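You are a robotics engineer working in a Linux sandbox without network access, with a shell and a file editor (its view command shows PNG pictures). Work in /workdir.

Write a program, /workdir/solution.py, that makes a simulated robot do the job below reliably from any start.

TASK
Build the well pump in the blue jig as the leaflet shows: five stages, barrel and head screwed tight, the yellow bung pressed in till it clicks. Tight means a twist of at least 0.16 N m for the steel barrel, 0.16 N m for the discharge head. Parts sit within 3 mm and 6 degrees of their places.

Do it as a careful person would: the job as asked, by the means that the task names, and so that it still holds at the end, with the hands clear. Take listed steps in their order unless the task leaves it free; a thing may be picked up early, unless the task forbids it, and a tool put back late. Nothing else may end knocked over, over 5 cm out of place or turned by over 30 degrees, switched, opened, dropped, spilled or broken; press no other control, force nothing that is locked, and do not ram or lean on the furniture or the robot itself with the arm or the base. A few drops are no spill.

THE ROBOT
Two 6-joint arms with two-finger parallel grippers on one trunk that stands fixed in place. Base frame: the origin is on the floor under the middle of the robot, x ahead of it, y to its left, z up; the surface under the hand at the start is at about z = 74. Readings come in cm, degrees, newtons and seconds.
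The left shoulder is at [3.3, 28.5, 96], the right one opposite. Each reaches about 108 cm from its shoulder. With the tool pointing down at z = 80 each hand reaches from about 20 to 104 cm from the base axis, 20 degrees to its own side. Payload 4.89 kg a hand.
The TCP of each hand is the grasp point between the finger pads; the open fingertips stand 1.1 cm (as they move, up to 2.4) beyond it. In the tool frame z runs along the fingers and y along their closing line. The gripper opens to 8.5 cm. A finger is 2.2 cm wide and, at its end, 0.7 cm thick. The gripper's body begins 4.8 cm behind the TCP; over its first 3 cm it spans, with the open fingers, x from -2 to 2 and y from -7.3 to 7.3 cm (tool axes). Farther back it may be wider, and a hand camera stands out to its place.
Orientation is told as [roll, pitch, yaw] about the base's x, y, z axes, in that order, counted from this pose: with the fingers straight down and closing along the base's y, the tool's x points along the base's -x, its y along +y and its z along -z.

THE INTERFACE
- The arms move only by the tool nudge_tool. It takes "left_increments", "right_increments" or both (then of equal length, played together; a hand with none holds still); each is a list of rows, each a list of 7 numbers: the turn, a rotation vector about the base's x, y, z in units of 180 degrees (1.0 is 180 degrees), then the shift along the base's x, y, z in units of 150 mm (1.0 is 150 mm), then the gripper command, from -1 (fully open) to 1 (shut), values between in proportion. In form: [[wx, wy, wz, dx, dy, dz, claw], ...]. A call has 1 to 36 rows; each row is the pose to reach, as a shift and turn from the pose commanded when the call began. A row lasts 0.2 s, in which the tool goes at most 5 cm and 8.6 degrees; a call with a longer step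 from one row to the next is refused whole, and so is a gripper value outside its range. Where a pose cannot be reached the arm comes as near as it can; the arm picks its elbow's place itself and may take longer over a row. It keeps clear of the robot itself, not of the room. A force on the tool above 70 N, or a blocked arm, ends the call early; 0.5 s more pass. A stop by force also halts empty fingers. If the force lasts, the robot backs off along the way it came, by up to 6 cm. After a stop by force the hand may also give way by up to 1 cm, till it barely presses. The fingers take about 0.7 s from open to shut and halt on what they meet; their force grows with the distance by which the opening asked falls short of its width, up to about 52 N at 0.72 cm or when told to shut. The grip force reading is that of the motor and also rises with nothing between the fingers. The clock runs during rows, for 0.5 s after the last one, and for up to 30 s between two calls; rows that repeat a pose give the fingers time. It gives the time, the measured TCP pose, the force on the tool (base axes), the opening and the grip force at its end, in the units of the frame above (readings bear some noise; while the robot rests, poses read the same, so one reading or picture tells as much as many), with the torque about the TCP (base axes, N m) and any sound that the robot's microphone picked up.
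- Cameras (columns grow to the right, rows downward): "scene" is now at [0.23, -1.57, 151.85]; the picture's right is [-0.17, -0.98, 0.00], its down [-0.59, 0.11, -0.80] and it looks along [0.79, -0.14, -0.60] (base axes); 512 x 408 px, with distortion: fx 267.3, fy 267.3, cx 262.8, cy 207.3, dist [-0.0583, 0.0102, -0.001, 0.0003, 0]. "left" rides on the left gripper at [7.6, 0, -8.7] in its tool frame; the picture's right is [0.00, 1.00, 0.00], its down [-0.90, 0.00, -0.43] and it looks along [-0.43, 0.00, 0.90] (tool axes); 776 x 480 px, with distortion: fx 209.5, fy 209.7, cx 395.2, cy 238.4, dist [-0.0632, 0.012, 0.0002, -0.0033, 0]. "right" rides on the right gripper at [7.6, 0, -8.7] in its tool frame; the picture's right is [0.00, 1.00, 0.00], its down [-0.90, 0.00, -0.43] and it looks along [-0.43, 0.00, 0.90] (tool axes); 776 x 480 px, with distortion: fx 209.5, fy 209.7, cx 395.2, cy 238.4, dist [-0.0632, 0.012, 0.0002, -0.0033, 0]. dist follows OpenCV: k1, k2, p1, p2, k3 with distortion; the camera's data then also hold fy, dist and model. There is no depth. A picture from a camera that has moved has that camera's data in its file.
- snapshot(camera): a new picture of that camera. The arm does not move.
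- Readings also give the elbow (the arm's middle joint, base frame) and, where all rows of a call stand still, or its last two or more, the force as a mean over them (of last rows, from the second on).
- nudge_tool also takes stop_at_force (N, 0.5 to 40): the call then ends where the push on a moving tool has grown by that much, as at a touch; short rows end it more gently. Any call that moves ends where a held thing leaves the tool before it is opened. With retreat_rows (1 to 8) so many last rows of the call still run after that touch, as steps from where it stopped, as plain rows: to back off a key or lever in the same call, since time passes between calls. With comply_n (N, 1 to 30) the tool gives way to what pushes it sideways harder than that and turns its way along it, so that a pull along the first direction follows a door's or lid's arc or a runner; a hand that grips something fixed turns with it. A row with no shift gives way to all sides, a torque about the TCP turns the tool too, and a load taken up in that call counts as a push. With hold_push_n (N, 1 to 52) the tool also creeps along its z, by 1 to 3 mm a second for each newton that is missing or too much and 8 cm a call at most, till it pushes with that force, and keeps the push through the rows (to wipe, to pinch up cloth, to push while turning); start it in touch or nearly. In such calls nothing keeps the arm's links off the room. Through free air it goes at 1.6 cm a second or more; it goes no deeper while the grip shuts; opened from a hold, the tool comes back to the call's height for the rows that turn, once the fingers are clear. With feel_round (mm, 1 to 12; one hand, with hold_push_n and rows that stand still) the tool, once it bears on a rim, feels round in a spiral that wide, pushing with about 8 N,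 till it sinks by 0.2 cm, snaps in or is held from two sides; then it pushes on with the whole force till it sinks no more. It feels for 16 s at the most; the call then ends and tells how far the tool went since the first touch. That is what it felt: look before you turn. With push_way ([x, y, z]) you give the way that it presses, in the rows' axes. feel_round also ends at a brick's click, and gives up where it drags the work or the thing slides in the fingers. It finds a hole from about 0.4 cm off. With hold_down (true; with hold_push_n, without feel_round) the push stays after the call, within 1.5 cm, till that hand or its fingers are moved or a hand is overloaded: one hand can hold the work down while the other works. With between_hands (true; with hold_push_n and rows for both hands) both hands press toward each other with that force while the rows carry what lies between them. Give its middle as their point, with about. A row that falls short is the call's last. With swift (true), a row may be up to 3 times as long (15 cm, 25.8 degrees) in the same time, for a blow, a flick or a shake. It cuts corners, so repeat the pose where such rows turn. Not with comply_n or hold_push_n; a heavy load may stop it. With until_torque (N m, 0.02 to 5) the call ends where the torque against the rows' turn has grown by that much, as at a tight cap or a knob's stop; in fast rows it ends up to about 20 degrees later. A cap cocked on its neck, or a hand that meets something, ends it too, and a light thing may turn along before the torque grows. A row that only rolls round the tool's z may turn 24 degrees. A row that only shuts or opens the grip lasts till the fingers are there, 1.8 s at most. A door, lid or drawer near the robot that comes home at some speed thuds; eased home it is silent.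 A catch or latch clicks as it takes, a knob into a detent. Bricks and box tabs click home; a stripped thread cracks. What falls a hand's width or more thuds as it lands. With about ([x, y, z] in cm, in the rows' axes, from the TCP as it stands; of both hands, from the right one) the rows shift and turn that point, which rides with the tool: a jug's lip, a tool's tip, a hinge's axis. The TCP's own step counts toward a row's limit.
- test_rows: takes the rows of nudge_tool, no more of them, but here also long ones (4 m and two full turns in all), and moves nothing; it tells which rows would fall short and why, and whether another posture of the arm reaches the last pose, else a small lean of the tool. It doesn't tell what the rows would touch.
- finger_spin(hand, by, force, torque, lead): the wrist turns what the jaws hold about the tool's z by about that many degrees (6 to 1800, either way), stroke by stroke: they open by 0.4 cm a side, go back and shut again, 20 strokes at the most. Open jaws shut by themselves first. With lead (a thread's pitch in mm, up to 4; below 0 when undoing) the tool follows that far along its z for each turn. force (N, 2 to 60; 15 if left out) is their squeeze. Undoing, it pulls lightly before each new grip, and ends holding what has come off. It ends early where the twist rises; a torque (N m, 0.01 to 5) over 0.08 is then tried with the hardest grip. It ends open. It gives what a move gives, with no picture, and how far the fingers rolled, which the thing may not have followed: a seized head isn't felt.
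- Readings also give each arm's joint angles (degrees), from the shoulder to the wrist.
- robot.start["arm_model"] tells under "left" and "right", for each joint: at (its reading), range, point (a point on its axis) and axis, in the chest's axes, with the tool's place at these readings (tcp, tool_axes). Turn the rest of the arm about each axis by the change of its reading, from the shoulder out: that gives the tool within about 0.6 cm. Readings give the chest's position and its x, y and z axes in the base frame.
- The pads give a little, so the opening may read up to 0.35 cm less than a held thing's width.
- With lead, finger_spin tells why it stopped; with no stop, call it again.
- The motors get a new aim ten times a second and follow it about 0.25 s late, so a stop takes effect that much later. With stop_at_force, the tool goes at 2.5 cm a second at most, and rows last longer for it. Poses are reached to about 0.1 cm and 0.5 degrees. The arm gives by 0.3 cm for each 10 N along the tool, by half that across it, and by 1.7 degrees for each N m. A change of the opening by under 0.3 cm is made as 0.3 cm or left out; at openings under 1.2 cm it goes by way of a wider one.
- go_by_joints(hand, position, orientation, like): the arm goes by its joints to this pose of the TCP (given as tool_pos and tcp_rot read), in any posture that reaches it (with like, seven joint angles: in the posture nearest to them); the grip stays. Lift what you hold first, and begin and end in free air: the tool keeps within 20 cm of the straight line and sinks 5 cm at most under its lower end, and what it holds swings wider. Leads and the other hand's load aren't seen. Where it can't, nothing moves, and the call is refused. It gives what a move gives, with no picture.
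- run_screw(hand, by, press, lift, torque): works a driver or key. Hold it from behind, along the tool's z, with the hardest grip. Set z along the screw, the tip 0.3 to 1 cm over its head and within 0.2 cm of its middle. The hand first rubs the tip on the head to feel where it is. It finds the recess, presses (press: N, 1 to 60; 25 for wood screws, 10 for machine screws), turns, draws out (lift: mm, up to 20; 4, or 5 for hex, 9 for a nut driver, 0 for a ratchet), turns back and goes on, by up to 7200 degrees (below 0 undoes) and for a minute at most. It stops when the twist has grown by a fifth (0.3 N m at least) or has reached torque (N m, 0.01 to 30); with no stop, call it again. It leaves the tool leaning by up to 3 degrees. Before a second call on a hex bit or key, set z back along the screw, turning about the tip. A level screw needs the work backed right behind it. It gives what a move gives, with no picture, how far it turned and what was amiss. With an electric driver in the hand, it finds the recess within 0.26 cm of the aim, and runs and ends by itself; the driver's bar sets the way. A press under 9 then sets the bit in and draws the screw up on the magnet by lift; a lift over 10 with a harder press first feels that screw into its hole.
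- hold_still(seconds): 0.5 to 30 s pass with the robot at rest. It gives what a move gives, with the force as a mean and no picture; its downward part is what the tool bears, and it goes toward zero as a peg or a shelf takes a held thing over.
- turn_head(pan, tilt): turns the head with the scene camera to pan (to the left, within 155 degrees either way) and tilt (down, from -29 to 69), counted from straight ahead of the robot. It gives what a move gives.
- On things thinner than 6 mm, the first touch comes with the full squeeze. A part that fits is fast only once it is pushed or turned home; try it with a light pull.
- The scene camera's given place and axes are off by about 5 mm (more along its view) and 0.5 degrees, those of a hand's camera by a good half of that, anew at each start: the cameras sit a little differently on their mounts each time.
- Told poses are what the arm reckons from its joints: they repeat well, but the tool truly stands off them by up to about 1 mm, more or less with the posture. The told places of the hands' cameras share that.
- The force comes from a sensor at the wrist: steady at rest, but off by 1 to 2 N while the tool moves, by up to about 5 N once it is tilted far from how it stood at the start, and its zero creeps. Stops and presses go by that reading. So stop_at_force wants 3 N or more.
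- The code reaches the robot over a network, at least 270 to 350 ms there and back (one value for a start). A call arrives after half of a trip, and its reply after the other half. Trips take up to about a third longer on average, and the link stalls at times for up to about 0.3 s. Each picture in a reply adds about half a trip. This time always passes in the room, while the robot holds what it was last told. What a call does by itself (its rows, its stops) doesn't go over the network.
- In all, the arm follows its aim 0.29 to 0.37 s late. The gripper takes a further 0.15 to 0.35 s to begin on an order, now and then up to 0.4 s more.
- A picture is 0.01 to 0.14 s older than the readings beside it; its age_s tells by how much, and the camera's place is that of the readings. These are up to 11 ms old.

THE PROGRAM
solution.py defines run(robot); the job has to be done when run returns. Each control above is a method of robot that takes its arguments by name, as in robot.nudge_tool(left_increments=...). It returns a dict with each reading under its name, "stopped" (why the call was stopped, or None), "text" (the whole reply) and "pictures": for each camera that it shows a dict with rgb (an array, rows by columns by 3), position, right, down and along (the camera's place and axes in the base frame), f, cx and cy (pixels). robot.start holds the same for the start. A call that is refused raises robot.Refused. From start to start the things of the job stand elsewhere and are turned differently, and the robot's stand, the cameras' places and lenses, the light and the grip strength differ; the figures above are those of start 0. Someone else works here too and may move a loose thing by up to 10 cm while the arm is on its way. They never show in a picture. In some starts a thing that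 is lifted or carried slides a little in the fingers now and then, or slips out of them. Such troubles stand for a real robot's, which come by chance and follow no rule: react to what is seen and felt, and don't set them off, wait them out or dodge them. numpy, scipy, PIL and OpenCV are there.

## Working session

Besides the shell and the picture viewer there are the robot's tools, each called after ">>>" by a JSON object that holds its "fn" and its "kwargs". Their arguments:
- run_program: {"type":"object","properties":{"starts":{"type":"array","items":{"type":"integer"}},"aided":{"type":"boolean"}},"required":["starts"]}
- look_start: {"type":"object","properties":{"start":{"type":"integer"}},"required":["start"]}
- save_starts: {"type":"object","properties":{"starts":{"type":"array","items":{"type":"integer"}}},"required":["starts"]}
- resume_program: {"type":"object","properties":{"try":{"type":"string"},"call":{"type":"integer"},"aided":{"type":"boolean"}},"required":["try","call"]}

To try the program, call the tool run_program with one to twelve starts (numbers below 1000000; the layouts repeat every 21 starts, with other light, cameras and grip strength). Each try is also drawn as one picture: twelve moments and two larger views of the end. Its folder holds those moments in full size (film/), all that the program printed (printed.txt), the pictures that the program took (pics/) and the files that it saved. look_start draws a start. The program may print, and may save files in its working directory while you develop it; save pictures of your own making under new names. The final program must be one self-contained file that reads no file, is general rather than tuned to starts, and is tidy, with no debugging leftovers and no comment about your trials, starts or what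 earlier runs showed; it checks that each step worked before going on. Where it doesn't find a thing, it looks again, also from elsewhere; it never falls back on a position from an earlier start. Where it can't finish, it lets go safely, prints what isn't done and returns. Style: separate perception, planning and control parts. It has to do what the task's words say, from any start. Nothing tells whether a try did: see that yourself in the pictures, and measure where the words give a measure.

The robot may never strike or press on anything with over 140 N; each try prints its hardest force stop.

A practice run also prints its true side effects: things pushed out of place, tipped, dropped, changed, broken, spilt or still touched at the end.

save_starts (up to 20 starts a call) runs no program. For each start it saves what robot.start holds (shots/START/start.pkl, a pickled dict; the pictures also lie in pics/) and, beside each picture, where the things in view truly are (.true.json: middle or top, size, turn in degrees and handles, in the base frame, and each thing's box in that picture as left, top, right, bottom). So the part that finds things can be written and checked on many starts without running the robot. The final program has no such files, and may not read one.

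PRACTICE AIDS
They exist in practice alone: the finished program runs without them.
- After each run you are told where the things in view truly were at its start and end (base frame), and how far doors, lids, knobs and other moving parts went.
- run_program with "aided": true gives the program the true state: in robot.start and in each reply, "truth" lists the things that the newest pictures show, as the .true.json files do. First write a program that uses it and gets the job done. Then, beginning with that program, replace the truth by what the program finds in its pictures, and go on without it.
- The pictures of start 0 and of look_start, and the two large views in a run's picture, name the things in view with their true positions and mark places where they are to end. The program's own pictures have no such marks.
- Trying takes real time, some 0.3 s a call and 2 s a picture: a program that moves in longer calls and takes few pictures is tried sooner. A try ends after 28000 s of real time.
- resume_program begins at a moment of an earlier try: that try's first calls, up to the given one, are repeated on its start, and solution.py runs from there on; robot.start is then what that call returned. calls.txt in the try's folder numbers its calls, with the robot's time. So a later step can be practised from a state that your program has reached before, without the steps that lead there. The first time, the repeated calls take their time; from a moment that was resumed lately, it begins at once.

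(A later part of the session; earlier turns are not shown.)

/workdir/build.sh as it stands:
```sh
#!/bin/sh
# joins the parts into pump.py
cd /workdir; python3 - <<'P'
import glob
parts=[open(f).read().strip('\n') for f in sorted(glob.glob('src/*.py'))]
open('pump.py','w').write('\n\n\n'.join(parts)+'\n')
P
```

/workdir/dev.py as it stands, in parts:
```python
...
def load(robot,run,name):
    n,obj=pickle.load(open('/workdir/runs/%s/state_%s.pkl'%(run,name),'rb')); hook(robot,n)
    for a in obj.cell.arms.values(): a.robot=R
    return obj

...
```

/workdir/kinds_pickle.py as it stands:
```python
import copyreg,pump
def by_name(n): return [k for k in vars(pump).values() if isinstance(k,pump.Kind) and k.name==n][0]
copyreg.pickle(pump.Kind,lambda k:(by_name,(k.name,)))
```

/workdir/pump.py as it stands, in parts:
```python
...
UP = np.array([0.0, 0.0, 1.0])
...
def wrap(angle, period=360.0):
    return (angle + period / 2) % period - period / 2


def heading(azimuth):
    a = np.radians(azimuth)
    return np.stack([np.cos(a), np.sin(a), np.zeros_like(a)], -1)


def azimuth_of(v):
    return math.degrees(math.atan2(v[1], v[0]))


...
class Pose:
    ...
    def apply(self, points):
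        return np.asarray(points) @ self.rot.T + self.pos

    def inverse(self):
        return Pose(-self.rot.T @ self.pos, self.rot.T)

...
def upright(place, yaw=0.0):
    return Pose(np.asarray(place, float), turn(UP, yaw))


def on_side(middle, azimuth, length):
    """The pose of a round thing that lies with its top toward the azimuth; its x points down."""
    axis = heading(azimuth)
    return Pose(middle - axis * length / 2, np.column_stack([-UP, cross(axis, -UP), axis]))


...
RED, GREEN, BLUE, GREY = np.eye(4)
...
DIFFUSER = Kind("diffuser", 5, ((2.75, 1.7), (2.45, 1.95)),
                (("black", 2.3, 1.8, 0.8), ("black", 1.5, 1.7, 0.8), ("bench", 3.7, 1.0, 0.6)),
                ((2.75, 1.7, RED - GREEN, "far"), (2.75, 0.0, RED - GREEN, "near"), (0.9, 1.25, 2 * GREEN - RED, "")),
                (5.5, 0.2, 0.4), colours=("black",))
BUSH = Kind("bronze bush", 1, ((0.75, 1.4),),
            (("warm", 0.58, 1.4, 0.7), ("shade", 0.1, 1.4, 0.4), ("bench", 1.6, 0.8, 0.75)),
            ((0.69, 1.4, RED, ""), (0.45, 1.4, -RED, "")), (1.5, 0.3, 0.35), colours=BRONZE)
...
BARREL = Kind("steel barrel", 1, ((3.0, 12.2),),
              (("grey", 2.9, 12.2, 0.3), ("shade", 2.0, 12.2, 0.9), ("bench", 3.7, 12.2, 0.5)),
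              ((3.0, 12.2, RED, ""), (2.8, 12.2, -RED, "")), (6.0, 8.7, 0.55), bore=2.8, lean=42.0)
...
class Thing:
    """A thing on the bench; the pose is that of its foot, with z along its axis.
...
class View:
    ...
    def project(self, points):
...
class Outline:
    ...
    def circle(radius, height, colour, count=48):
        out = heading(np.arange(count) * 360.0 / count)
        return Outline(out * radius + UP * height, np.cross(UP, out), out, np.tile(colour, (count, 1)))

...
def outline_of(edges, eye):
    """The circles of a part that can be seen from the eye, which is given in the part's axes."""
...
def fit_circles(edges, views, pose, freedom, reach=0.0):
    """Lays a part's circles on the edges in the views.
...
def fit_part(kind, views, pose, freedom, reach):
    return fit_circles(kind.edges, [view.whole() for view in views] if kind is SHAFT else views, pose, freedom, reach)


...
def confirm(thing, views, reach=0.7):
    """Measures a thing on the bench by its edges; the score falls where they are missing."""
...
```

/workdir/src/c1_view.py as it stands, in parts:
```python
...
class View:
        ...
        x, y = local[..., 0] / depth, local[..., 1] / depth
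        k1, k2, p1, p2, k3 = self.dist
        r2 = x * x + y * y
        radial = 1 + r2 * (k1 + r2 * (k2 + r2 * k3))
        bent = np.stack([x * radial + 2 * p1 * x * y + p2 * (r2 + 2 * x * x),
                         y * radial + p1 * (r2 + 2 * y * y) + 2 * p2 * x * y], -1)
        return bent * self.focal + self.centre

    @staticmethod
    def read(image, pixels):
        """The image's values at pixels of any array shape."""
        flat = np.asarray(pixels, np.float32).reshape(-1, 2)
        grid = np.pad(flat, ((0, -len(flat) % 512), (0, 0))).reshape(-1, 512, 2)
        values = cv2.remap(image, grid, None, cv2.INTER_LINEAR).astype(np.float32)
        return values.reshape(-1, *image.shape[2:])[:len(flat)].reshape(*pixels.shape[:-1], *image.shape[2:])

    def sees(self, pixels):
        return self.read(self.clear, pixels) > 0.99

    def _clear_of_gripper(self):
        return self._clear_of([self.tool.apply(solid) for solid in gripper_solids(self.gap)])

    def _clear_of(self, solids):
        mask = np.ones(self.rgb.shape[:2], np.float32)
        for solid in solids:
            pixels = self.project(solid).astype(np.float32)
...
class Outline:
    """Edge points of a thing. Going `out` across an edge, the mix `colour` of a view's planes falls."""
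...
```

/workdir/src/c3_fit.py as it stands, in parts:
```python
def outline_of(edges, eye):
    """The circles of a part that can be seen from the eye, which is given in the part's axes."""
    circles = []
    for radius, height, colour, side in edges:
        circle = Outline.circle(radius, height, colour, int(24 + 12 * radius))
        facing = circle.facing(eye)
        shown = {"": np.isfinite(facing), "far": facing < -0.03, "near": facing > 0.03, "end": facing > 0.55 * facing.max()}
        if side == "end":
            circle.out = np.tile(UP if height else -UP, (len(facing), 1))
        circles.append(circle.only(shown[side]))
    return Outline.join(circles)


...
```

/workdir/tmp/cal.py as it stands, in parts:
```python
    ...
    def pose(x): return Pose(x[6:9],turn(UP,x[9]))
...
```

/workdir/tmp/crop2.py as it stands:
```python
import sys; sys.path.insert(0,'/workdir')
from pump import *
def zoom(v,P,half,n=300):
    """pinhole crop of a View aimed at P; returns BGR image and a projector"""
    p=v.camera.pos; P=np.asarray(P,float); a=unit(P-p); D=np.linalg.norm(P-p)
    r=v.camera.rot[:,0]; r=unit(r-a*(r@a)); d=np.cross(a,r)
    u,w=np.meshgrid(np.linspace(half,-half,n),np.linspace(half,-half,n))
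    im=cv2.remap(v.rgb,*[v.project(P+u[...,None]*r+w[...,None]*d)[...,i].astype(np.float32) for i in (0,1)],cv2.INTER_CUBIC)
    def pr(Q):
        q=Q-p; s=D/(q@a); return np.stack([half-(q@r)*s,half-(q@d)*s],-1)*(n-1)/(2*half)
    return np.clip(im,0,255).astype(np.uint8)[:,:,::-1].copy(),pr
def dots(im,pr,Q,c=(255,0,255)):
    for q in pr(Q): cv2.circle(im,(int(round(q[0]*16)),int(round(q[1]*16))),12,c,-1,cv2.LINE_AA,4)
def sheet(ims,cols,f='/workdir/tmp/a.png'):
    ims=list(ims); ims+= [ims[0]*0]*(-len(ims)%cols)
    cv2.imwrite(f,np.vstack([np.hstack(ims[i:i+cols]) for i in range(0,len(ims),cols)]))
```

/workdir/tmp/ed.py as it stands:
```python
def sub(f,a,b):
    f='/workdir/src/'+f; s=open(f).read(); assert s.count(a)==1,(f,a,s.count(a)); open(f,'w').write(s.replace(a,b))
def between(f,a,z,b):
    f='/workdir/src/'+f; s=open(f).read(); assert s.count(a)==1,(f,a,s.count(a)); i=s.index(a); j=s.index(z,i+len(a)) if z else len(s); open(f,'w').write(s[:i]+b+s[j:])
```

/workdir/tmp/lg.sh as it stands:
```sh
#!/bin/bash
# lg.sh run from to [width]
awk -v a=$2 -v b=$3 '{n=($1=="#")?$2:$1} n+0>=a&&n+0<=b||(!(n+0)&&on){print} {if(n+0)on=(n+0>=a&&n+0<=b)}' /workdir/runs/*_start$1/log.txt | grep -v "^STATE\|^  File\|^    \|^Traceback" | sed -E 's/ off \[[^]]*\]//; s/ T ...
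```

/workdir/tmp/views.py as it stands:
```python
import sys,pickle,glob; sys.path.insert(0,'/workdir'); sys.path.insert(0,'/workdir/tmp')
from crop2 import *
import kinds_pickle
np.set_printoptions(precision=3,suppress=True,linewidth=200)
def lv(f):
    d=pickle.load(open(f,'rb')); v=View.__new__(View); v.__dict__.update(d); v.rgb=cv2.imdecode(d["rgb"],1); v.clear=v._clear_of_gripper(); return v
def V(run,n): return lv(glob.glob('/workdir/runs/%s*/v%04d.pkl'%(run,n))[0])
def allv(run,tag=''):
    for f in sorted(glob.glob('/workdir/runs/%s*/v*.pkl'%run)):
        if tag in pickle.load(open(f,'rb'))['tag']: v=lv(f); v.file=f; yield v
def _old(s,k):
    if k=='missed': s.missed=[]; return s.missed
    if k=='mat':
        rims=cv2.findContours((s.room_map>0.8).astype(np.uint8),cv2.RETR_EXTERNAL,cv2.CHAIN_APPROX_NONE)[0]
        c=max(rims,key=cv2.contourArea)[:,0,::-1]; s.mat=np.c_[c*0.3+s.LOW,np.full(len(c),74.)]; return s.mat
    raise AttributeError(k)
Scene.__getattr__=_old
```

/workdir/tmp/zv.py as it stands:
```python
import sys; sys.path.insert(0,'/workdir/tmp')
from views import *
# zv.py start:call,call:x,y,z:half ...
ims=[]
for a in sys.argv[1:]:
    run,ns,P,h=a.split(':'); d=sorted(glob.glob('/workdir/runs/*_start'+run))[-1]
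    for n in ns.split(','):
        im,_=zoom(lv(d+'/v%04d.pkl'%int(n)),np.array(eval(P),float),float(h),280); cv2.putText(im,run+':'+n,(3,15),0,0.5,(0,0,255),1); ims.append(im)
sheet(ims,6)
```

```bash
cd /workdir; cat dev.py; cat mkdev.sh; cat src/f_arm*
```

```text
"""development hooks: logs, saved views, resumable state"""
import sys,pickle,time,inspect,os,traceback
sys.path.insert(0,'/workdir')
import pump,kinds_pickle
from pump import *
np.set_printoptions(precision=2,suppress=True,linewidth=200)
LOG=open('log.txt','w')
def log(*a): print(*a,file=LOG,flush=True)
class Counted:
    def __init__(s,robot,n=0): s.r=robot; s.n=n; s.start=robot.start; s.Refused=robot.Refused; s.truth=None; s.last=None; s.step=-1
    def __getattr__(s,k):
        f=getattr(s.r,k)
        def g(**kw):
            s.n+=1; r=f(**kw); s.last=r
            if r.get('truth'): s.truth=r['truth']
            known=('time','left_','right_','chest','head pan')
            extra=[l for l in r['text'].split('\n') if l.strip() and not l.startswith(known) and 'joints allow a turn' not in l and 'changed by as much' not in l and k!='snapshot' and len(l)<400]
            if extra: log('   #',s.n,' | '.join(extra)[:420])
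            return r
        return g
R=None
def where():
    return '/'.join(f.function for f in inspect.stack(0)[2:6][::-1] if f.function not in ('run','follow','<module>','<listcomp>','_run_code','_run_module_as_main'))
def hook(robot,n=0):
    global R; R=Counted(robot,n)
    play,look=Arm.play,Arm.look
    def play2(a,poses,**o):
        r='EXC'; w=where()
        try: r=play(a,poses,**o); return r
        finally:
            m=a.measured; part=(m@a.load.in_tool).pos if a.load else m.pos
            log('%d t%.0f %s %s n%d'%(R.n,a.reply['time'],a.hand[0],w,len(poses)),'part' if a.load else 'tcp',part,'az %.0f'%azimuth_of(m.axis),'off',m.pos-poses[-1].pos,'F',a.force.round(1),'T',a.torque,'gap',a.gap,a.reply[a.hand+'_grasp_force'],('STOP '+r[11:18]) if r else '')
    def look2(a):
        v=look(a); d=dict(vars(v)); d['rgb']=cv2.imencode('.png',v.rgb.astype(np.uint8))[1]; d.pop('clear'); d.update(tag=where(),hand=a.hand,load=a.load,truth=R.truth,n=R.n,step=getattr(R,'__dict__').get('step'))
        pickle.dump(d,open('v%04d.pkl'%R.n,'wb')); log(R.n,'LOOK',a.hand[0],d['tag'],'F',a.force.round(1),'T',a.torque,'gap',a.gap); return v
    Arm.play,Arm.look=play2,look2
    return R
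def save(obj,name):
    arms=obj.cell.arms.values(); keep=[a.reply for a in arms]
    for a in arms: a.robot=None; a.reply={k:v for k,v in a.reply.items() if k!='pictures'}
    pickle.dump((R.n,obj),open('state_%s.pkl'%name,'wb')); log('STATE',name,R.n)
    for a,k in zip(arms,keep): a.robot=R; a.reply=k
def truth(word,near=None):
    ts=[t for t in R.truth or [] if word in t['name']]
    if near is not None: ts=sorted(ts,key=lambda t:np.linalg.norm(np.array(t['centre'])-near))[:1]
    return [(t['centre'],t['yaw'],t['tilt'],t['foot_top_z'][0]) for t in ts]
def load(robot,run,name):
    n,obj=pickle.load(open('/workdir/runs/%s/state_%s.pkl'%(run,name),'rb')); hook(robot,n)
    for a in obj.cell.arms.values(): a.robot=R
    return obj

def watch(b):
    """logs results and saves states while a Builder works"""
    B=Builder; do,rel,trace,low,work,put,search=B.do,B.release,B.trace,B.lower,B.work_in,Workcell.put_down,Scene.search
    def do2(s,step):
        i=len(s.scene.pump); R.step=i; save(s,'b%d'%i); t=time.time()
        do(s,step); log('DONE',i,'real %.0f s'%(time.time()-t))
    def rel2(s,arm,step):
        pose=arm.part; ok=rel(s,arm,step)
        log('RESULT',R.step,step.kind.name,arm.hand,'part',pose.pos,ok,truth(step.kind.name[-4:],pose.pos+UP*step.kind.height/2))
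        if not ok: print('unseen',R.step,R.n)
        return ok
    def trace2(s,arm,step,place,home):
        save(s,'trace%d_%d'%(R.step,R.n)); before=list(s.scene.things); r=trace(s,arm,step,place,home)
        new=[t for t in s.scene.things if t not in before]
        log('TRACE',R.step,R.n,r); return r
    def search2(s,kind,views,place,reach=20.0):
        pickle.dump((s,kind,place,R.n,len(views),R.truth),open('search_%d.pkl'%R.n,'wb')); before=list(s.things); t0=time.process_time(); r=search(s,kind,views,place,reach)
        new=[t for t in s.things if t not in before]
        log('SEARCH',R.n,kind.name,'r%d %.0fs'%(reach,time.process_time()-t0),[(t.kind.name,t.middle.round(1).tolist(),round(t.pose.tilt),round(azimuth_of(t.pose.axis)),round(float(t.score),2),'T' if t.tumbled else 'S') for t in new],'gone',[t.kind.name for t in before if t not in s.things],truth(kind.name[-4:],r.middle if r else place)); return r
    def low2(s,arm,step):
        l=low(s,arm,step); log('LEFT',R.step,'%.2f'%l); return l
    def work2(s,arm,step):
        l0=arm.part.pos[2]-step.entered; save(s,'blocked%d_%d'%(R.step,R.n)); l=work(s,arm,step); print('work',R.step,'%.2f>%.2f'%(l0,l)); return l
    def put2(s,arm):
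        k=arm.load.kind; lean=arm.load.lean; put(s,arm); log('PUT',k.name,'lean %.0f'%lean,[(t.middle,round(t.pose.tilt)) for t in s.scene.things[-1:]])
    G=Workcell.check_hold.__globals__; held=G['measure_held']
    def held2(kind,view,pose):
        p=held(kind,view,pose)
        if p is None: log('HELD none')
        elif abs((p.pos-pose.pos)@pose.axis)>0.02: log('HELD slid',kind.name,p.pos-pose.pos,round(p.tilt,1),truth(kind.name[-4:],pose.pos))
        return p
    G['measure_held']=held2
    B.do,B.release,B.trace,B.lower,B.work_in,Workcell.put_down,Scene.search=do2,rel2,trace2,low2,work2,put2,search2
def start_number():
    import re; m=re.search(r'start(\d+)',os.getcwd()); return int(m.group(1)) if m else None
def let_slip(a,poses,share,play=None):
    """opens the fingers part of the way through a move, to practise the recovery"""
    play=play or Arm.play; k=int(len(poses)*share); load,a.load=a.load,None
    if k: play(a,poses[:k])
    a.open_on_the_way(load.width+0.7); play(a,(poses[k:]+[poses[-1]]*3)[:3]); a.claw=1.0; play(a,[a.aim]); a.load=load
    log('INJECTED',load.kind.name,a.part.pos,'tilt %.0f'%a.part.tilt); raise Dropped(a)
def inject(plan):
    """plan: {step: (which move after the grip, share)}"""
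    follow,count=Arm.follow,Workcell.count_as_held; st={'k':0}
    def count2(s,arm,load): st['k']=0; count(s,arm,load)
    def follow2(a,poses):
        if a.load and R.step in plan:
            st['k']+=1
            if st['k']>plan[R.step][0]: let_slip(a,poses,plan.pop(R.step)[1])
        follow(a,poses)
    Arm.follow,Workcell.count_as_held=follow2,count2
def go(b,first=None,last=20):
    watch(b)
    try:
        if first is None: b.cell.look_round()
        elif first: first()
        for step in STEPS[len(b.scene.pump):last]: b.do(step)
        print('BUILT')
    except (Trouble,R.Refused) as e:
        log(traceback.format_exc()); print('STOPPED',R.n,b.scene and len(b.scene.pump),e); save(b,'stopped')
    except Exception as e:
        log(traceback.format_exc()); print('ERROR',R.n,traceback.format_exc()[-400:]); save(b,'stopped'); return
    b.finish()
#!/bin/sh
# solution.py = the program with the development hooks and the run() given on stdin, in one file
cd /workdir; ./build.sh
{ cat pump.py; cat <<'Q'

import sys,types,copyreg
pump=types.ModuleType('pump'); pump.__dict__.update(globals()); sys.modules['pump']=pump
for _v in list(globals().values()):
    if isinstance(_v,type) and _v.__module__==Pose.__module__ and _v is not Pose: _v.__module__='pump'
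Pose.__module__='pump'
def by_name(n): return [k for k in vars(pump).values() if isinstance(k,Kind) and k.name==n][0]
by_name.__module__='kinds_pickle'; sys.modules['kinds_pickle']=types.ModuleType('kinds_pickle'); sys.modules['kinds_pickle'].by_name=by_name
copyreg.pickle(Kind,lambda k:(by_name,(k.name,)))
Q
grep -v "^import pump,kinds_pickle\|^from pump import\|^sys.path.insert" dev.py; cat; } > solution.py
# ======================================================================================
# Control
# ======================================================================================


class Arm:
    """One arm with its hand and camera. Rows count from the commanded pose, of which it keeps book as `aim`."""
    MAX_ROWS = 36
    FULL_GAP = 8.5

    def __init__(self, robot, hand):
        self.robot, self.hand = robot, hand
        self.reply = robot.start
        self.kin = Kinematics(robot.start, hand)
        self.aim = self.measured
        self.claw = -1.0
        self.mount = np.zeros(6)
        self.load = None
        self.clicks = 0

    @property
    def measured(self):
        rot = Rotation.from_euler("xyz", self.reply[self.hand + "_tcp_rot"], degrees=True).as_matrix()
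        return Pose(np.array(self.reply[self.hand + "_tool_pos"], float), rot @ TOOL_DOWN)

    @property
    def part(self):
        """The pose of what the hand holds."""
        return self.measured @ self.load.in_tool

    @property
    def gap(self):
        return self.reply[self.hand + "_finger_gap"]

    @property
    def force(self):
        return np.array(self.reply[self.hand + "_wrist_force"], float)

    @property
    def torque(self):
        return np.array(self.reply[self.hand + "_torque"], float)

    def twist(self, axis):
        """The torque on the tool, in N m, about the upright line through a point."""
        return self.torque[2] + cross((self.measured.pos - axis) / 100, self.force)[2]

    def _take(self, reply):
        self.reply = reply
        self.clicks += any(row.startswith("heard") and ("snap" in row or "click" in row) for row in reply["text"].split("\n"))
        if self.load and ("left the tool" in (reply.get("stopped") or "") or self.gap < self.load.width - 0.6):
            self.aim = self.measured
            raise Dropped(self)

    def play(self, poses, then_shut=False, **options):
        """Runs the poses as rows. Returns why the motion stopped, or None."""
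        for first in range(0, len(poses), self.MAX_ROWS):
            batch = poses[first:first + self.MAX_ROWS]
            rows = [[*map(float, turn_vector(p.rot @ self.aim.rot.T) / 180),
                     *map(float, (p.pos - self.aim.pos) / 15), self.claw] for p in batch]
            if then_shut and first + self.MAX_ROWS >= len(poses):
                self.claw = rows[-1][-1] = 1.0
            self._take(self.robot.nudge_tool(**{self.hand + "_increments": rows}, **options))
            stopped = self.reply["stopped"]
            self.aim = self.measured if stopped or "hold_push_n" in options else batch[-1]
            if stopped:
                return stopped
        return None

    def move(self, goal, step=2.0, swing=6.0):
        """A straight move through free air."""
        self.follow(line(self.aim, goal, step, swing))

    def follow(self, poses):
        stopped = self.play(poses)
        if stopped:
            raise Trouble(f"the {self.hand} arm was {stopped}")

    def feel(self, goal, step=0.15, force=4.0):
        """A slow straight move that ends at a touch. Returns whether it touched."""
        return bool(self.play(line(self.aim, goal, step, 2.0), stop_at_force=force))

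    def rest(self, seconds=0.5):
        self._take(self.robot.hold_still(seconds=seconds))
        self.aim = self.measured

    def open_on_the_way(self, gap):
        self.claw = float(np.clip(1 - 2 * gap / self.FULL_GAP, -1, 1))

    def set_gap(self, gap):
        self.open_on_the_way(gap)
        self.play([self.aim])

    def change_grip(self, gap, poses):
        """Opens the fingers, goes through the poses and shuts them again."""
        self.open_on_the_way(gap)
        self.play([self.aim, *poses, poses[-1], poses[-1]], then_shut=True)

    def look(self):
        self.rest()
        picture = self.robot.snapshot(camera=self.hand)["pictures"][self.hand]
        return View(picture, self.measured, self.gap, self.mount)
```

```bash
cd /workdir; tmp/lg.sh 112 925 975 150; python3 tmp/zv.py 112:948,953,958:80,17.9,77:10 106:671,674:82.3,-4.5,75:6 107:720,723:84.8,11.4,75:4
```

```text
925 t1625 r find_guide/move/ n2 part [82.64 -8.37 94.9 ] az 68 F [-1.2 0.3 -4.2] gap 6.05 48.2 
927 LOOK r fit/line_up/find_guide/check_hold F [-1.4 0.5 -3.8] gap 6.05
928 t1630 r line_up/move/ n10 part [86.18 0.17 92.36] az 68 F [-1.4 0. -3.5] gap 6.05 48.0 
930 LOOK r do/fit/line_up/check_hold F [-1.1 -0.1 -3.7] gap 6.05
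931 t1635 r fit/low2/lower/feel n15 part [86.18 0.09 90.7 ] az 68 F [-1.3 0.1 -3.7] gap 6.05 48.3 
932 t1643 r fit/low2/lower/feel n35 part [86.05 0.02 80.28] az 68 F [-1. 0.1 -3.4] gap 6.05 48.2 
933 t1647 r fit/low2/lower/feel n14 part [86.02 0.01 78.65] az 68 F [-1.4 0.1 -3.6] gap 6.05 48.7 
934 t1649 r low2/lower/push/feel n8 part [86.03 -0.03 78.57] az 67 F [-1.4 0.5 -0.8] gap 6.05 48.3 STOP row 7 (
LEFT 17 -0.58
935 t1651 r withdraw/move/ n4 part [86.04 -0.01 79.16] az 68 F [-1.4 0. -4.2] gap 6.05 48.4 
937 t1662 r do/fit/withdraw/feel n46 part [86.02 -0.04 92.86] az 68 F [-1.2 0. -4.6] gap 6.05 48.6 
938 t1670 r travel/go/ n26 part [77.35 12.5 79.89] az 64 F [-1.4 0.1 -4.3] gap 6.05 48.5 
939 t1671 r put_down/move/ n1 part [77.26 12.51 78.16] az 64 F [-1.2 -0.2 -3.9] gap 6.05 48.1 
940 t1674 r fetch/put2/put_down/feel n19 part [77.35 12.47 76.95] az 64 F [-0.9 0.9 -1.7] gap 6.05 48.4 STOP row 12 
941 t1676 r put2/put_down/let_go/set_gap n1 tcp [77.94 13.68 77.91] az 64 F [-1.1 0.1 -1.7] gap 8.53 0.0 
942 t1678 r put_down/move/ n7 tcp [75.98 9.65 81.94] az 64 F [-1.1 0. -2.1] gap 8.53 0.0 
PUT steel barrel lean 138 [(array([80.02, 17.95, 77. ]), 90)]
943 t1682 r park/go/ n7 tcp [ 75.95 9.66 100.07] az 64 F [-1.3 -0.1 -2.1] gap 8.53 0.1 
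944 t1688 r park/go/ n25 tcp [ 54.94 -47.92 99.99] az 50 F [-0.1 0.6 -2. ] gap 8.53 0.1 
945 t1690 r park/go/ n1 tcp [ 54.97 -47.92 98.03] az 50 F [-0.5 0.8 -1.3] gap 8.53 0.0 
946 t1694 l travel/go/ n13 tcp [80.46 21.03 89.06] az -98 F [-1.6 -2.1 0.1] gap 8.53 0.1 
948 LOOK l bring_out/take/inspect/sight F [-1.6 -2.1 0. ] gap 8.53
949 t1700 l travel/go/ n1 tcp [80.49 20.95 90.05] az -98 F [-1.6 -2. -0.3] gap 8.53 0.0 
950 t1706 l travel/go/ n26 tcp [81.09 17.86 90.04] az -121 F [-1.3 -1.4 -0.5] gap 8.53 0.0 
951 t1707 l travel/go/ n3 tcp [81.06 17.82 83.26] az -121 F [-1.1 -1.8 -0.1] gap 8.53 0.1 
953 LOOK l bring_out/take/grip/sight F [-1.2 -1.8 -0.2] gap 8.53
954 t1713 l travel/go/ n3 tcp [81.08 17.85 90.03] az -121 F [-1.3 -1.9 -1.2] gap 8.53 0.2 
955 t1719 l travel/go/ n26 tcp [80.48 20.96 90.03] az -98 F [-1.8 -2.2 0. ] gap 8.53 0.0 
956 t1720 l travel/go/ n1 tcp [80.4 20.96 89.11] az -98 F [-1.8 -2.1 0.3] gap 8.53 0.1 
958 LOOK l bring_out/take/inspect/sight F [-1.8 -2.3 0.3] gap 8.53
959 t1725 l travel/go/ n1 tcp [80.39 20.97 89.91] az -98 F [-2.1 -2.2 0.2] gap 8.53 0.0 
960 t1731 l travel/go/ n26 tcp [81.12 18.02 90. ] az -120 F [-1.6 -1.4 -0.7] gap 8.53 0.1 
961 t1733 l travel/go/ n3 tcp [81.12 18.04 83.17] az -120 F [-1.5 -1.5 0. ] gap 8.53 0.1 
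963 LOOK l bring_out/take/grip/sight F [-1.6 -1.4 0. ] gap 8.53
964 t1738 l travel/go/ n1 tcp [81.13 18.03 85.95] az -120 F [-1. -1.3 -0.6] gap 8.53 0.0 
965 t1744 l travel/go/ n26 tcp [80.37 21.03 89.09] az -98 F [-1.5 -2.6 0. ] gap 8.53 0.0 
967 LOOK l bring_out/take/inspect/sight F [-1.8 -2.7 0.1] gap 8.53
968 t1750 l travel/go/ n1 tcp [81.37 20.25 89.09] az -98 F [-2.4 -2.2 0. ] gap 8.53 0.2 
970 LOOK l bring_out/take/inspect/sight F [-2.6 -2.4 0.2] gap 8.53
971 t1755 l travel/go/ n1 tcp [81.27 20.33 89.06] az -98 F [-2.2 -2.7 0.3] gap 8.53 0.0 
973 LOOK l bring_out/take/inspect/sight F [-2.2 -2.7 0.7] gap 8.53
974 t1760 l travel/go/ n1 tcp [81.09 20.42 89.12] az -99 F [-2.1 -2.6 0.3] gap 8.53 0.1 
```

View /workdir/tmp/a.png

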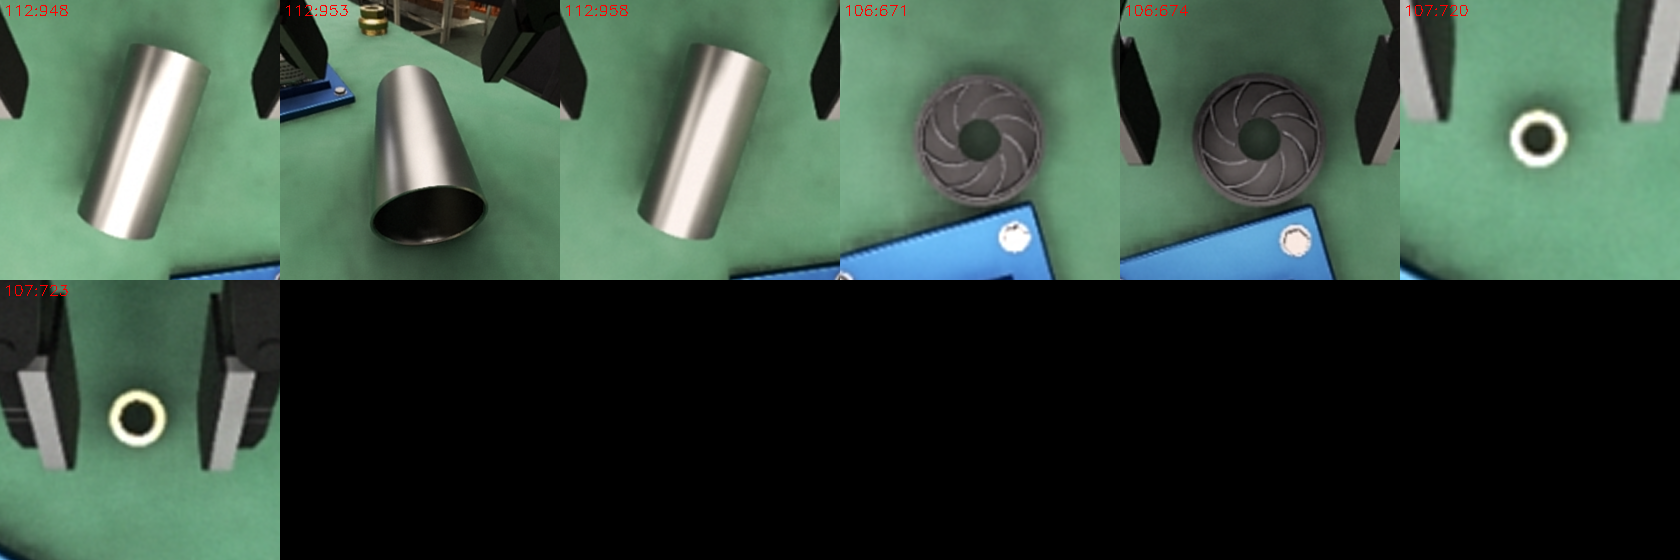

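```bash
cd /workdir; cat > tmp/t63.py <<'E'
import sys; sys.path.insert(0,'/workdir/tmp')
from views import *
def tr(v,w,P): 
    t=min([t for t in v.truth if w in t['name']],key=lambda t:np.linalg.norm(np.array(t['centre'])-P)); return t
for run,ns,kind,w,P in (('023_start106',(671,674),DIFFUSER,'diffuser',(82.3,-4.5,75)),('023_start107',(720,723),BUSH,'bush',(84.8,11.4,75)),('023_start112',(948,953,958,963,967,970),BARREL,'barrel',(80,17.9,77))):
    for n in ns:
        v=V(run,n); t=tr(v,w,P); print(run,n,t['centre'],t['tilt'],t['yaw'],t['foot_top_z'],end=' ')
        if kind is BARREL: pose=on_side(np.array([80.02,17.95,77.]),64,kind.height)
        else: pose=upright(np.r_[t['centre'][:2],74])
        s=confirm(Thing(kind,pose),[v],1.0); print(s.middle,round(s.score,2), fit_part(kind,[v],pose,[1,1,0,0,0,0],1.0)[1] if kind is not BARREL else azimuth_of(s.pose.axis))
E
python3 tmp/t63.py; tmp/lg.sh 106 655 690 150 | grep -v "travel/go\|park/go"; tmp/lg.sh 107 700 735 150| grep -v "travel/go\|park/go"
```

```text
023_start106 671 [82.3, -4.5, 75.0] 0 -46.0 [74.0, 75.9] [82.313 -4.525 74.975] 0.84 0.5934065934065934
023_start106 674 [82.3, -4.5, 75.0] 0 -46.0 [74.0, 75.9] [82.311 -3.991 74.975] 0.0 0.12087912087912088
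023_start107 720 [84.8, 11.4, 74.7] 180 85.0 [74.0, 75.4] [84.734 11.437 74.7  ] 1.0 0.9508196721311475
023_start107 723 [84.8, 11.4, 74.7] 180 85.0 [74.0, 75.4] [84.738 11.4   74.7  ] 0.0 0.29508196721311475
655 LOOK l do/fit/line_up/check_hold F [ 0.8 -0.2 -1.7] gap 4.24
656 t1163 l line_up/move/ n4 part [86.21 5.01 90.67] az -51 F [ 0.4 -0.2 -2. ] gap 4.24 43.4 
658 LOOK l do/fit/line_up/check_hold F [ 0.5 -0.2 -1.9] gap 4.24
659 t1168 l fit/low2/lower/feel n14 part [86.24 5.01 89.94] az -51 F [ 0.9 0. -0.3] gap 4.24 43.2 STOP row 10 
660 t1173 l low2/lower/push/feel n19 part [86.23 4.99 87.02] az -51 F [ 0.5 -0.1 1.9] gap 4.24 43.6 STOP row 19 
LEFT 11 0.02
661 t1174 l rel2/release/let_go/set_gap n1 tcp [85.87 5.48 89.36] az -52 F [ 1.4 0. -1.2] gap 5.92 0.1 
662 t1176 l release/move/ n3 tcp [85.88 5.46 91.82] az -52 F [ 0.2 -0.3 -1.3] gap 5.92 0.0 
664 LOOK l do2/do/rel2/release F [ 0.1 -0.4 -1.3] gap 5.92
665 t1180 l release/move/ n6 tcp [80.83 11.75 91.79] az -52 F [ 1.3 -0.9 -1.5] gap 5.92 0.0 
667 LOOK l do2/do/rel2/release F [ 1.5 -0.8 -1.3] gap 5.92
RESULT 11 impeller left part [86.23 4.99 87.02] True [([86.2, 5.1, 87.8], -66.0, 0, 87.0)]
DONE 11 real 74 s
671 LOOK r fetch/take/inspect/sight F [-1.4 2.7 -1.7] gap 7.08
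674 LOOK r fetch/take/grip/sight F [-1.8 2.7 -1.4] gap 7.08
678 LOOK l do/fetch/take/search_bench F [-0.1 1.6 -1.4] gap 8.52
681 LOOK l do/fetch/take/search_bench F [-0.5 1.9 -1.1] gap 8.52
684 LOOK l do/fetch/take/search_bench F [-0.4 1. -0.9] gap 8.52
687 LOOK l do/fetch/take/search_bench F [ 0.8 1.3 -1.6] gap 8.52
690 LOOK l do/fetch/take/search_bench F [ 0.3 0.7 -1.7] gap 8.52
702 LOOK l trace2/trace/overlook/look_from F [-0.3 0.3 0.5] gap 3.0
705 LOOK l trace2/trace/overlook/look_from F [-0.6 1.1 0.3] gap 3.0
SEARCH 705 bronze bush r20 0s [('bronze bush', [84.7, 11.4, 74.7], 0, 120, 0.76, 'S')] gone [] [([84.8, 11.4, 74.7], 85.0, 180, 74.0)]
709 LOOK l trace2/trace/locate/look_from F [0. 0.6 0.2] gap 3.0
714 LOOK l trace2/trace/locate/look_from F [-1.2 0.6 1.3] gap 3.0
717 LOOK l trace2/trace/locate/look_from F [-0.8 0.7 1. ] gap 3.0
SEARCH 717 bronze bush r9 0s [('bronze bush', [84.7, 11.4, 74.7], 0, 88, 0.52, 'S')] gone [] [([84.8, 11.4, 74.7], 85.0, 180, 74.0)]
TRACE 13 717 True
720 LOOK l fetch/take/inspect/sight F [-0.8 0.5 0.7] gap 3.0
723 LOOK l fetch/take/grip/sight F [-1.2 0.8 0.9] gap 3.0
726 LOOK l bring_out/take/inspect/sight F [-1.2 0.4 0.6] gap 3.0
729 LOOK l fetch/bring_out/take/search_bench F [-0.2 0.2 0.3] gap 8.52
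732 LOOK l fetch/bring_out/take/search_bench F [-0.4 -0.3 0.9] gap 8.52
735 LOOK l fetch/bring_out/take/search_bench F [-0.9 0.1 0.1] gap 8.52Traceback (most recent call last):
  File "/workdir/tmp/t63.py", line 7, in <module>
    v=V(run,n); t=tr(v,w,P); print(run,n,t['centre'],t['tilt'],t['yaw'],t['foot_top_z'],end=' ')
                  ~~^^^^^^^
  File "/workdir/tmp/t63.py", line 4, in tr
    t=min([t for t in v.truth if w in t['name']],key=lambda t:np.linalg.norm(np.array(t['centre'])-P)); return t
ValueError: min() iterable argument is empty
```

```bash
cd /workdir; cat > tmp/t63.py <<'E'
import sys; sys.path.insert(0,'/workdir/tmp')
from views import *
ims=[]
def draw(v,edges,pose,P,h,tag):
    im,f=zoom(v,np.array(P,float),h,420)
    o=outline_of(edges,pose.inverse().apply(v.camera.pos)); 
    for p in f(v.project(pose.apply(o.points))): cv2.circle(im,(int(p[0]),int(p[1])),1,(0,0,255),-1)
    cv2.putText(im,tag,(3,15),0,0.5,(0,0,255),1); ims.append(im)
for run,ns,kind,P,h in (('023_start106',(671,674),DIFFUSER,(82.3,-4.5,75),4),('023_start107',(720,723),BUSH,(84.74,11.42,75),1.5),('023_start112',(948,953,963,967),BARREL,(80,17.9,77),10)):
    for n in ns:
        v=V(run,n)
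        if kind is BARREL: pose=on_side(np.array([80.02,17.95,77.]),64,kind.height); edges=[(kind.radius, height, RED, "end") for height in (0.0, kind.height)]
        else: pose=upright(np.r_[P[:2],74]); edges=kind.edges
        s=confirm(Thing(kind,pose),[v],1.0); print(n,s.middle,round(s.score,2),azimuth_of(s.pose.axis),[round(fit_circles(edges,[v],pose,[1,1,0,0,0,0],r)[1],2) for r in (0,0.3,1.0)],v.gap)
        draw(v,edges,s.pose,P,h,'%d'%n)
sheet(ims,4)
E
sed -n 1,30p tmp/crop2.py; python3 tmp/t63.py
```

```text
import sys; sys.path.insert(0,'/workdir')
from pump import *
def zoom(v,P,half,n=300):
    """pinhole crop of a View aimed at P; returns BGR image and a projector"""
    p=v.camera.pos; P=np.asarray(P,float); a=unit(P-p); D=np.linalg.norm(P-p)
    r=v.camera.rot[:,0]; r=unit(r-a*(r@a)); d=np.cross(a,r)
    u,w=np.meshgrid(np.linspace(half,-half,n),np.linspace(half,-half,n))
    im=cv2.remap(v.rgb,*[v.project(P+u[...,None]*r+w[...,None]*d)[...,i].astype(np.float32) for i in (0,1)],cv2.INTER_CUBIC)
    def pr(Q):
        q=Q-p; s=D/(q@a); return np.stack([half-(q@r)*s,half-(q@d)*s],-1)*(n-1)/(2*half)
    return np.clip(im,0,255).astype(np.uint8)[:,:,::-1].copy(),pr
def dots(im,pr,Q,c=(255,0,255)):
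    for q in pr(Q): cv2.circle(im,(int(round(q[0]*16)),int(round(q[1]*16))),12,c,-1,cv2.LINE_AA,4)
def sheet(ims,cols,f='/workdir/tmp/a.png'):
    ims=list(ims); ims+= [ims[0]*0]*(-len(ims)%cols)
    cv2.imwrite(f,np.vstack([np.hstack(ims[i:i+cols]) for i in range(0,len(ims),cols)]))
671 [82.313 -4.525 74.975] 0.84 -115.17874944304786 [0.62, 0.59, 0.59] 7.08Traceback (most recent call last):
  File "/workdir/tmp/t63.py", line 15, in <module>
    draw(v,edges,s.pose,P,h,'%d'%n)
    ~~~~^^^^^^^^^^^^^^^^^^^^^^^^^^^
  File "/workdir/tmp/t63.py", line 7, in draw
    for p in f(v.project(pose.apply(o.points))): cv2.circle(im,(int(p[0]),int(p[1])),1,(0,0,255),-1)
             ~^^^^^^^^^^^^^^^^^^^^^^^^^^^^^^^^^
  File "/workdir/tmp/crop2.py", line 10, in pr
    q=Q-p; s=D/(q@a); return np.stack([half-(q@r)*s,half-(q@d)*s],-1)*(n-1)/(2*half)
      ~^~
ValueError: operands could not be broadcast together with shapes (91,2) (3,) 
```

```bash
cd /workdir; sed -i 's/for p in f(v.project(pose.apply(o.points)))/for p in f(pose.apply(o.points))/' tmp/t63.py; python3 tmp/t63.py
```

```text
671 [82.313 -4.525 74.975] 0.84 -115.17874944304786 [0.62, 0.59, 0.59] 7.08
674 [82.311 -3.991 74.975] 0.0 88.3654539900195 [0.63, 0.63, 0.12] 7.08
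720 [84.726 11.437 74.7  ] 1.0 120.37832579863928 [0.98, 0.98, 0.98] 3.0
723 [84.73  11.403 74.7  ] 0.27 -44.59798847213962 [0.39, 0.39, 0.39] 3.0
948 [80.663 17.465 77.   ] 0.66 60.27258098640867 [0.53, 0.47, 0.59] 8.53
953 [80.631 17.627 77.   ] 0.67 66.47053892040788 [0.43, 0.43, 0.47] 8.53
963 [80.666 17.629 77.   ] 0.57 66.78252555475763 [0.37, 0.37, 0.43] 8.53
967 [80.789 17.396 77.   ] 0.66 57.833707916933996 [0.35, 0.38, 0.59] 8.53
```

View /workdir/tmp/a.png

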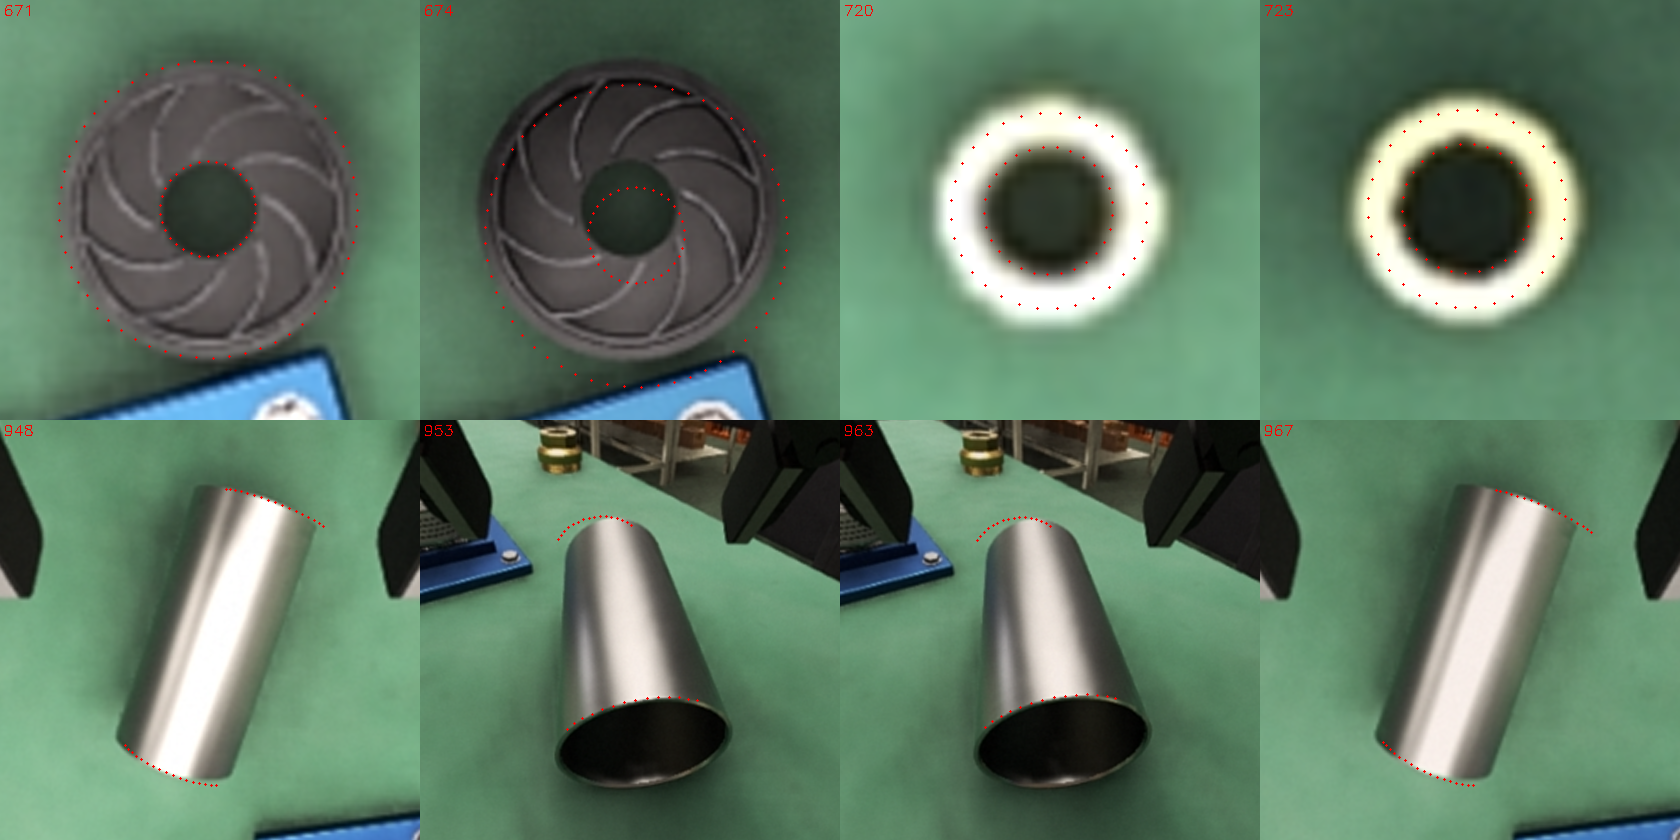

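```bash
cd /workdir; cat > tmp/ed1.py <<'E'
import sys; sys.path.insert(0,'/workdir/tmp')
from ed import *
sub('c3_fit.py','''    circles = []
    for radius, height, colour, side in edges:
        circle = Outline.circle''','''    circles = []
    for radius, height, colour, side in edges:
        if side == "flanks":
            circles.append(Outline.flanks(radius, height, colour, eye))
            continue
        circle = Outline.circle''')
sub('c1_view.py','''    @staticmethod
    def polygon(''','''    @staticmethod
    def flanks(radius, height, colour, eye, count=20):
        """The two lines in which the wall of a cylinder ends, seen from the eye."""
        spread = math.degrees(math.acos(min(radius / np.linalg.norm(eye[:2]), 1.0)))
        out = np.repeat(heading(azimuth_of(eye) + np.array([-spread, spread])), count, 0)
        rises = np.tile(np.linspace(0.05, 0.95, count), 2)[:, None] * height * UP
        return Outline(out * radius + rises, np.tile(UP, (2 * count, 1)), out, np.tile(colour, (2 * count, 1)))

    @staticmethod
    def polygon(''')
E
python3 tmp/ed1.py; ./build.sh
cat > tmp/idx.py <<'E'
import sys; sys.path.insert(0,'/workdir/tmp')
from views import *
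rows=[]
for f in sorted(glob.glob('runs/02[0-3]_*/v*.pkl')+glob.glob('runs/01[6-9]_*/v*.pkl')):
    d=pickle.load(open(f,'rb'))
    if 'sight' in d['tag'] and d.get('truth'): rows.append((f,d['tag'],d.get('step'),d['truth'],d['tool']))
pickle.dump(rows,open('tmp/sights.pkl','wb')); print(len(rows))
E
python3 tmp/idx.py; python3 - <<'E'
import sys; sys.path.insert(0,'/workdir/tmp')
from views import *
rows=pickle.load(open('tmp/sights.pkl','rb'))
k=0
for f,tag,step,truth,tool in rows:
    if step==17:
        t=[t for t in truth if 'barrel' in t['name']]
        if t and k<6: print(f,tag,t,azimuth_of(tool.axis)); k+=1
E
```

```text
1481
runs/019_start24/v0744.pkl fetch/bring_out/take/sight [{'name': 'steel barrel', 'centre': [105.1, -33.9, 77.0], 'size': [6.0, 6.0, 12.2], 'yaw': -109.0, 'tilt': 90, 'foot_top_z': [74.0, 80.0]}] 51.624331959248266
runs/019_start24/v0749.pkl bring_out/take/grip/sight [{'name': 'steel barrel', 'centre': [105.1, -33.9, 77.0], 'size': [6.0, 6.0, 12.2], 'yaw': -109.0, 'tilt': 90, 'foot_top_z': [74.0, 80.0]}] 49.77480999547523
runs/019_start24/v0766.pkl do/fetch/take/sight [{'name': 'steel barrel', 'centre': [94.0, -28.0, 80.1], 'size': [6.0, 6.0, 12.2], 'yaw': -143.0, 'tilt': 0, 'foot_top_z': [74.0, 86.2]}] 48.97348055122258
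runs/019_start24/v0769.pkl fetch/take/grip/sight [{'name': 'steel barrel', 'centre': [94.0, -28.0, 80.1], 'size': [6.0, 6.0, 12.2], 'yaw': -143.0, 'tilt': 0, 'foot_top_z': [74.0, 86.2]}] 48.5495644580381
runs/019_start4/v0743.pkl fetch/bring_out/take/sight [{'name': 'steel barrel', 'centre': [72.0, -28.3, 77.0], 'size': [6.0, 6.0, 12.2], 'yaw': -152.0, 'tilt': 90, 'foot_top_z': [74.0, 80.0]}] 29.774344318495988
runs/019_start4/v0748.pkl bring_out/take/grip/sight [{'name': 'steel barrel', 'centre': [72.0, -28.3, 77.0], 'size': [6.0, 6.0, 12.2], 'yaw': -152.0, 'tilt': 90, 'foot_top_z': [74.0, 80.0]}] -152.90000487375994
```

```bash
cd /workdir; cat > tmp/t64.py <<'E'
import sys; sys.path.insert(0,'/workdir/tmp')
from views import *
rows=pickle.load(open('tmp/sights.pkl','rb'))
H,Rr=BARREL.height,BARREL.radius
ends=[(Rr,h,RED,"end") for h in (0.0,H)]
opts={'ends':ends,'grey':ends+[(Rr,H,GREY,'flanks')],'rg':ends+[(Rr,H,RED-GREEN,'flanks')]}
def fit(edges,v,pose,seq):
    for search in seq: pose,s=fit_circles(edges,[v],pose,[0,1,1,8,0,0],search)
    return pose,s
rng=np.random.default_rng(0)
res={k:[] for k in opts}
cases=[]
for f,tag,step,truth,tool in rows:
    t=[t for t in truth if 'barrel' in t['name'] and t['tilt']==90]
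    if step==17 and t and np.linalg.norm((tool.pos-t[0]['centre'])[:2])<9:
        v=lv(f); c=np.array(t[0]['centre'],float)
        best=max((fit(opts['grey'],v,on_side(c,az,H),(0,0,0)) for az in range(0,180,5)),key=lambda r:r[1])
        az=azimuth_of(best[0].axis); m=best[0].apply(UP*H/2)
        print(f[5:],tag[-12:],'az %.0f'%az,'yaw',t[0]['yaw'],(m-c).round(1),'%.2f'%best[1]); cases.append((f,c,az))
pickle.dump(cases,open('tmp/barrels.pkl','wb'))
E
python3 tmp/t64.py | awk 'NR%3==0' | head -50
```

```text
019_start4/v0743.pkl t/take/sight az 22 yaw -152.0 [ 0.1 -0.1 -0. ] 0.43
019_start7/v0782.pkl e/grip/sight az 131 yaw -49.0 [ 0.1  0.  -0. ] 0.66
020_start44/v0510.pkl e/grip/sight az 138 yaw 48.0 [0. 0. 0.] 0.72
021_start63/v0768.pkl e/grip/sight az 106 yaw 104.0 [ 0.1  0.1 -0. ] 0.37
023_start109/v0774.pkl nspect/sight az 29 yaw -152.0 [-0.2  0.3  0. ] 0.47
023_start109/v0815.pkl e/grip/sight az 30 yaw 120.0 [0. 0. 0.] 0.75
```

```bash
cd /workdir; cat > tmp/t65.py <<'E'
import sys; sys.path.insert(0,'/workdir/tmp')
from views import *
H,Rr=BARREL.height,BARREL.radius
ends=[(Rr,h,RED,"end") for h in (0.0,H)]
opts={'ends':(ends,(1.0,0)),'grey':(ends+[(Rr,H,GREY,'flanks')],(1.0,0)),'grey4':(ends+[(Rr,H,GREY,'flanks')],(1.0,0.5,0,0)),'rg4':(ends+[(Rr,H,RED-GREEN,'flanks')],(1.0,0.5,0,0)),'grey4s':(ends+[(Rr-0.07,H,GREY,'flanks')],(1.0,0.5,0,0))}
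def fit(edges,v,pose,seq):
    for search in seq: pose,s=fit_circles(edges,[v],pose,[0,1,1,8,0,0],search)
    return pose,s
rows={r[0]:r for r in pickle.load(open('tmp/sights.pkl','rb'))}
cases=[]
for f,c,az in pickle.load(open('tmp/barrels.pkl','rb')):
    y=[t for t in rows[f][3] if 'barrel' in t['name']][0]['yaw']; cases.append((f,c,az+wrap(y-az,90)))
v=V('023_start112',948); best=max((fit(opts['grey'][0],v,on_side(np.array([80.5,17.7,77]),az,H),(1,0,0)) for az in range(55,85,3)),key=lambda r:r[1]); print(best[0].apply(UP*H/2),azimuth_of(best[0].axis),best[1])
cases+=[(glob.glob('runs/023_start112/v%04d.pkl'%n)[0],best[0].apply(UP*H/2),azimuth_of(best[0].axis)) for n in (948,953)]
for name,(edges,seq) in opts.items():
  for multi in (0,1):
    rng=np.random.default_rng(0); E=[]
    for f,c,az in cases:
        v=lv(f)
        for k in range(4):
            c0=c+np.r_[rng.uniform(-.7,.7,2),0]; a0=az+rng.uniform(-9,9)
            p,s=max((fit(edges,v,on_side(c0,a0+d,H),seq) for d in ((0,-6,6) if multi else (0,))),key=lambda r:r[1])
            E.append((np.linalg.norm(p.apply(UP*H/2)-c),abs(wrap(azimuth_of(p.axis)-az,180)),s))
    E=np.array(E); print(name,multi,'pos',np.percentile(E[:,0],[50,90,100]).round(2),'ang',np.percentile(E[:,1],[50,90,100]).round(1),'sup',np.percentile(E[:,2],[0,10,50]).round(2))
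E
python3 tmp/t65.py
```

```text
[80.553 17.551 77.   ] 63.36360584440346 0.4583333333333333
ends 0 pos [0.16 0.82 1.73] ang [ 2.3  8.  10.9] sup [0.   0.31 0.58]
ends 1 pos [0.11 0.49 3.95] ang [ 0.7  4.7 10.9] sup [0.25 0.48 0.63]
grey 0 pos [0.25 0.67 1.03] ang [ 2.1  7.1 10.8] sup [0.17 0.24 0.4 ]
grey 1 pos [0.14 0.67 0.98] ang [0.5 2.1 4.2] sup [0.26 0.39 0.49]
grey4 0 pos [0.23 0.74 1.67] ang [1.  6.2 9. ] sup [0.11 0.24 0.42]
grey4 1 pos [0.11 0.72 0.98] ang [0.6 1.6 7.6] sup [0.26 0.39 0.48]
rg4 0 pos [0.11 0.48 1.32] ang [ 0.4  6.4 13.5] sup [0.1  0.27 0.53]
rg4 1 pos [0.08 0.36 0.97] ang [0.3 1.8 7.1] sup [0.24 0.42 0.56]
grey4s 0 pos [0.27 0.73 1.25] ang [ 1.2  6.6 11.6] sup [0.16 0.27 0.43]
grey4s 1 pos [0.15 0.65 0.9 ] ang [0.3 1.3 8.6] sup [0.37 0.41 0.53]
```

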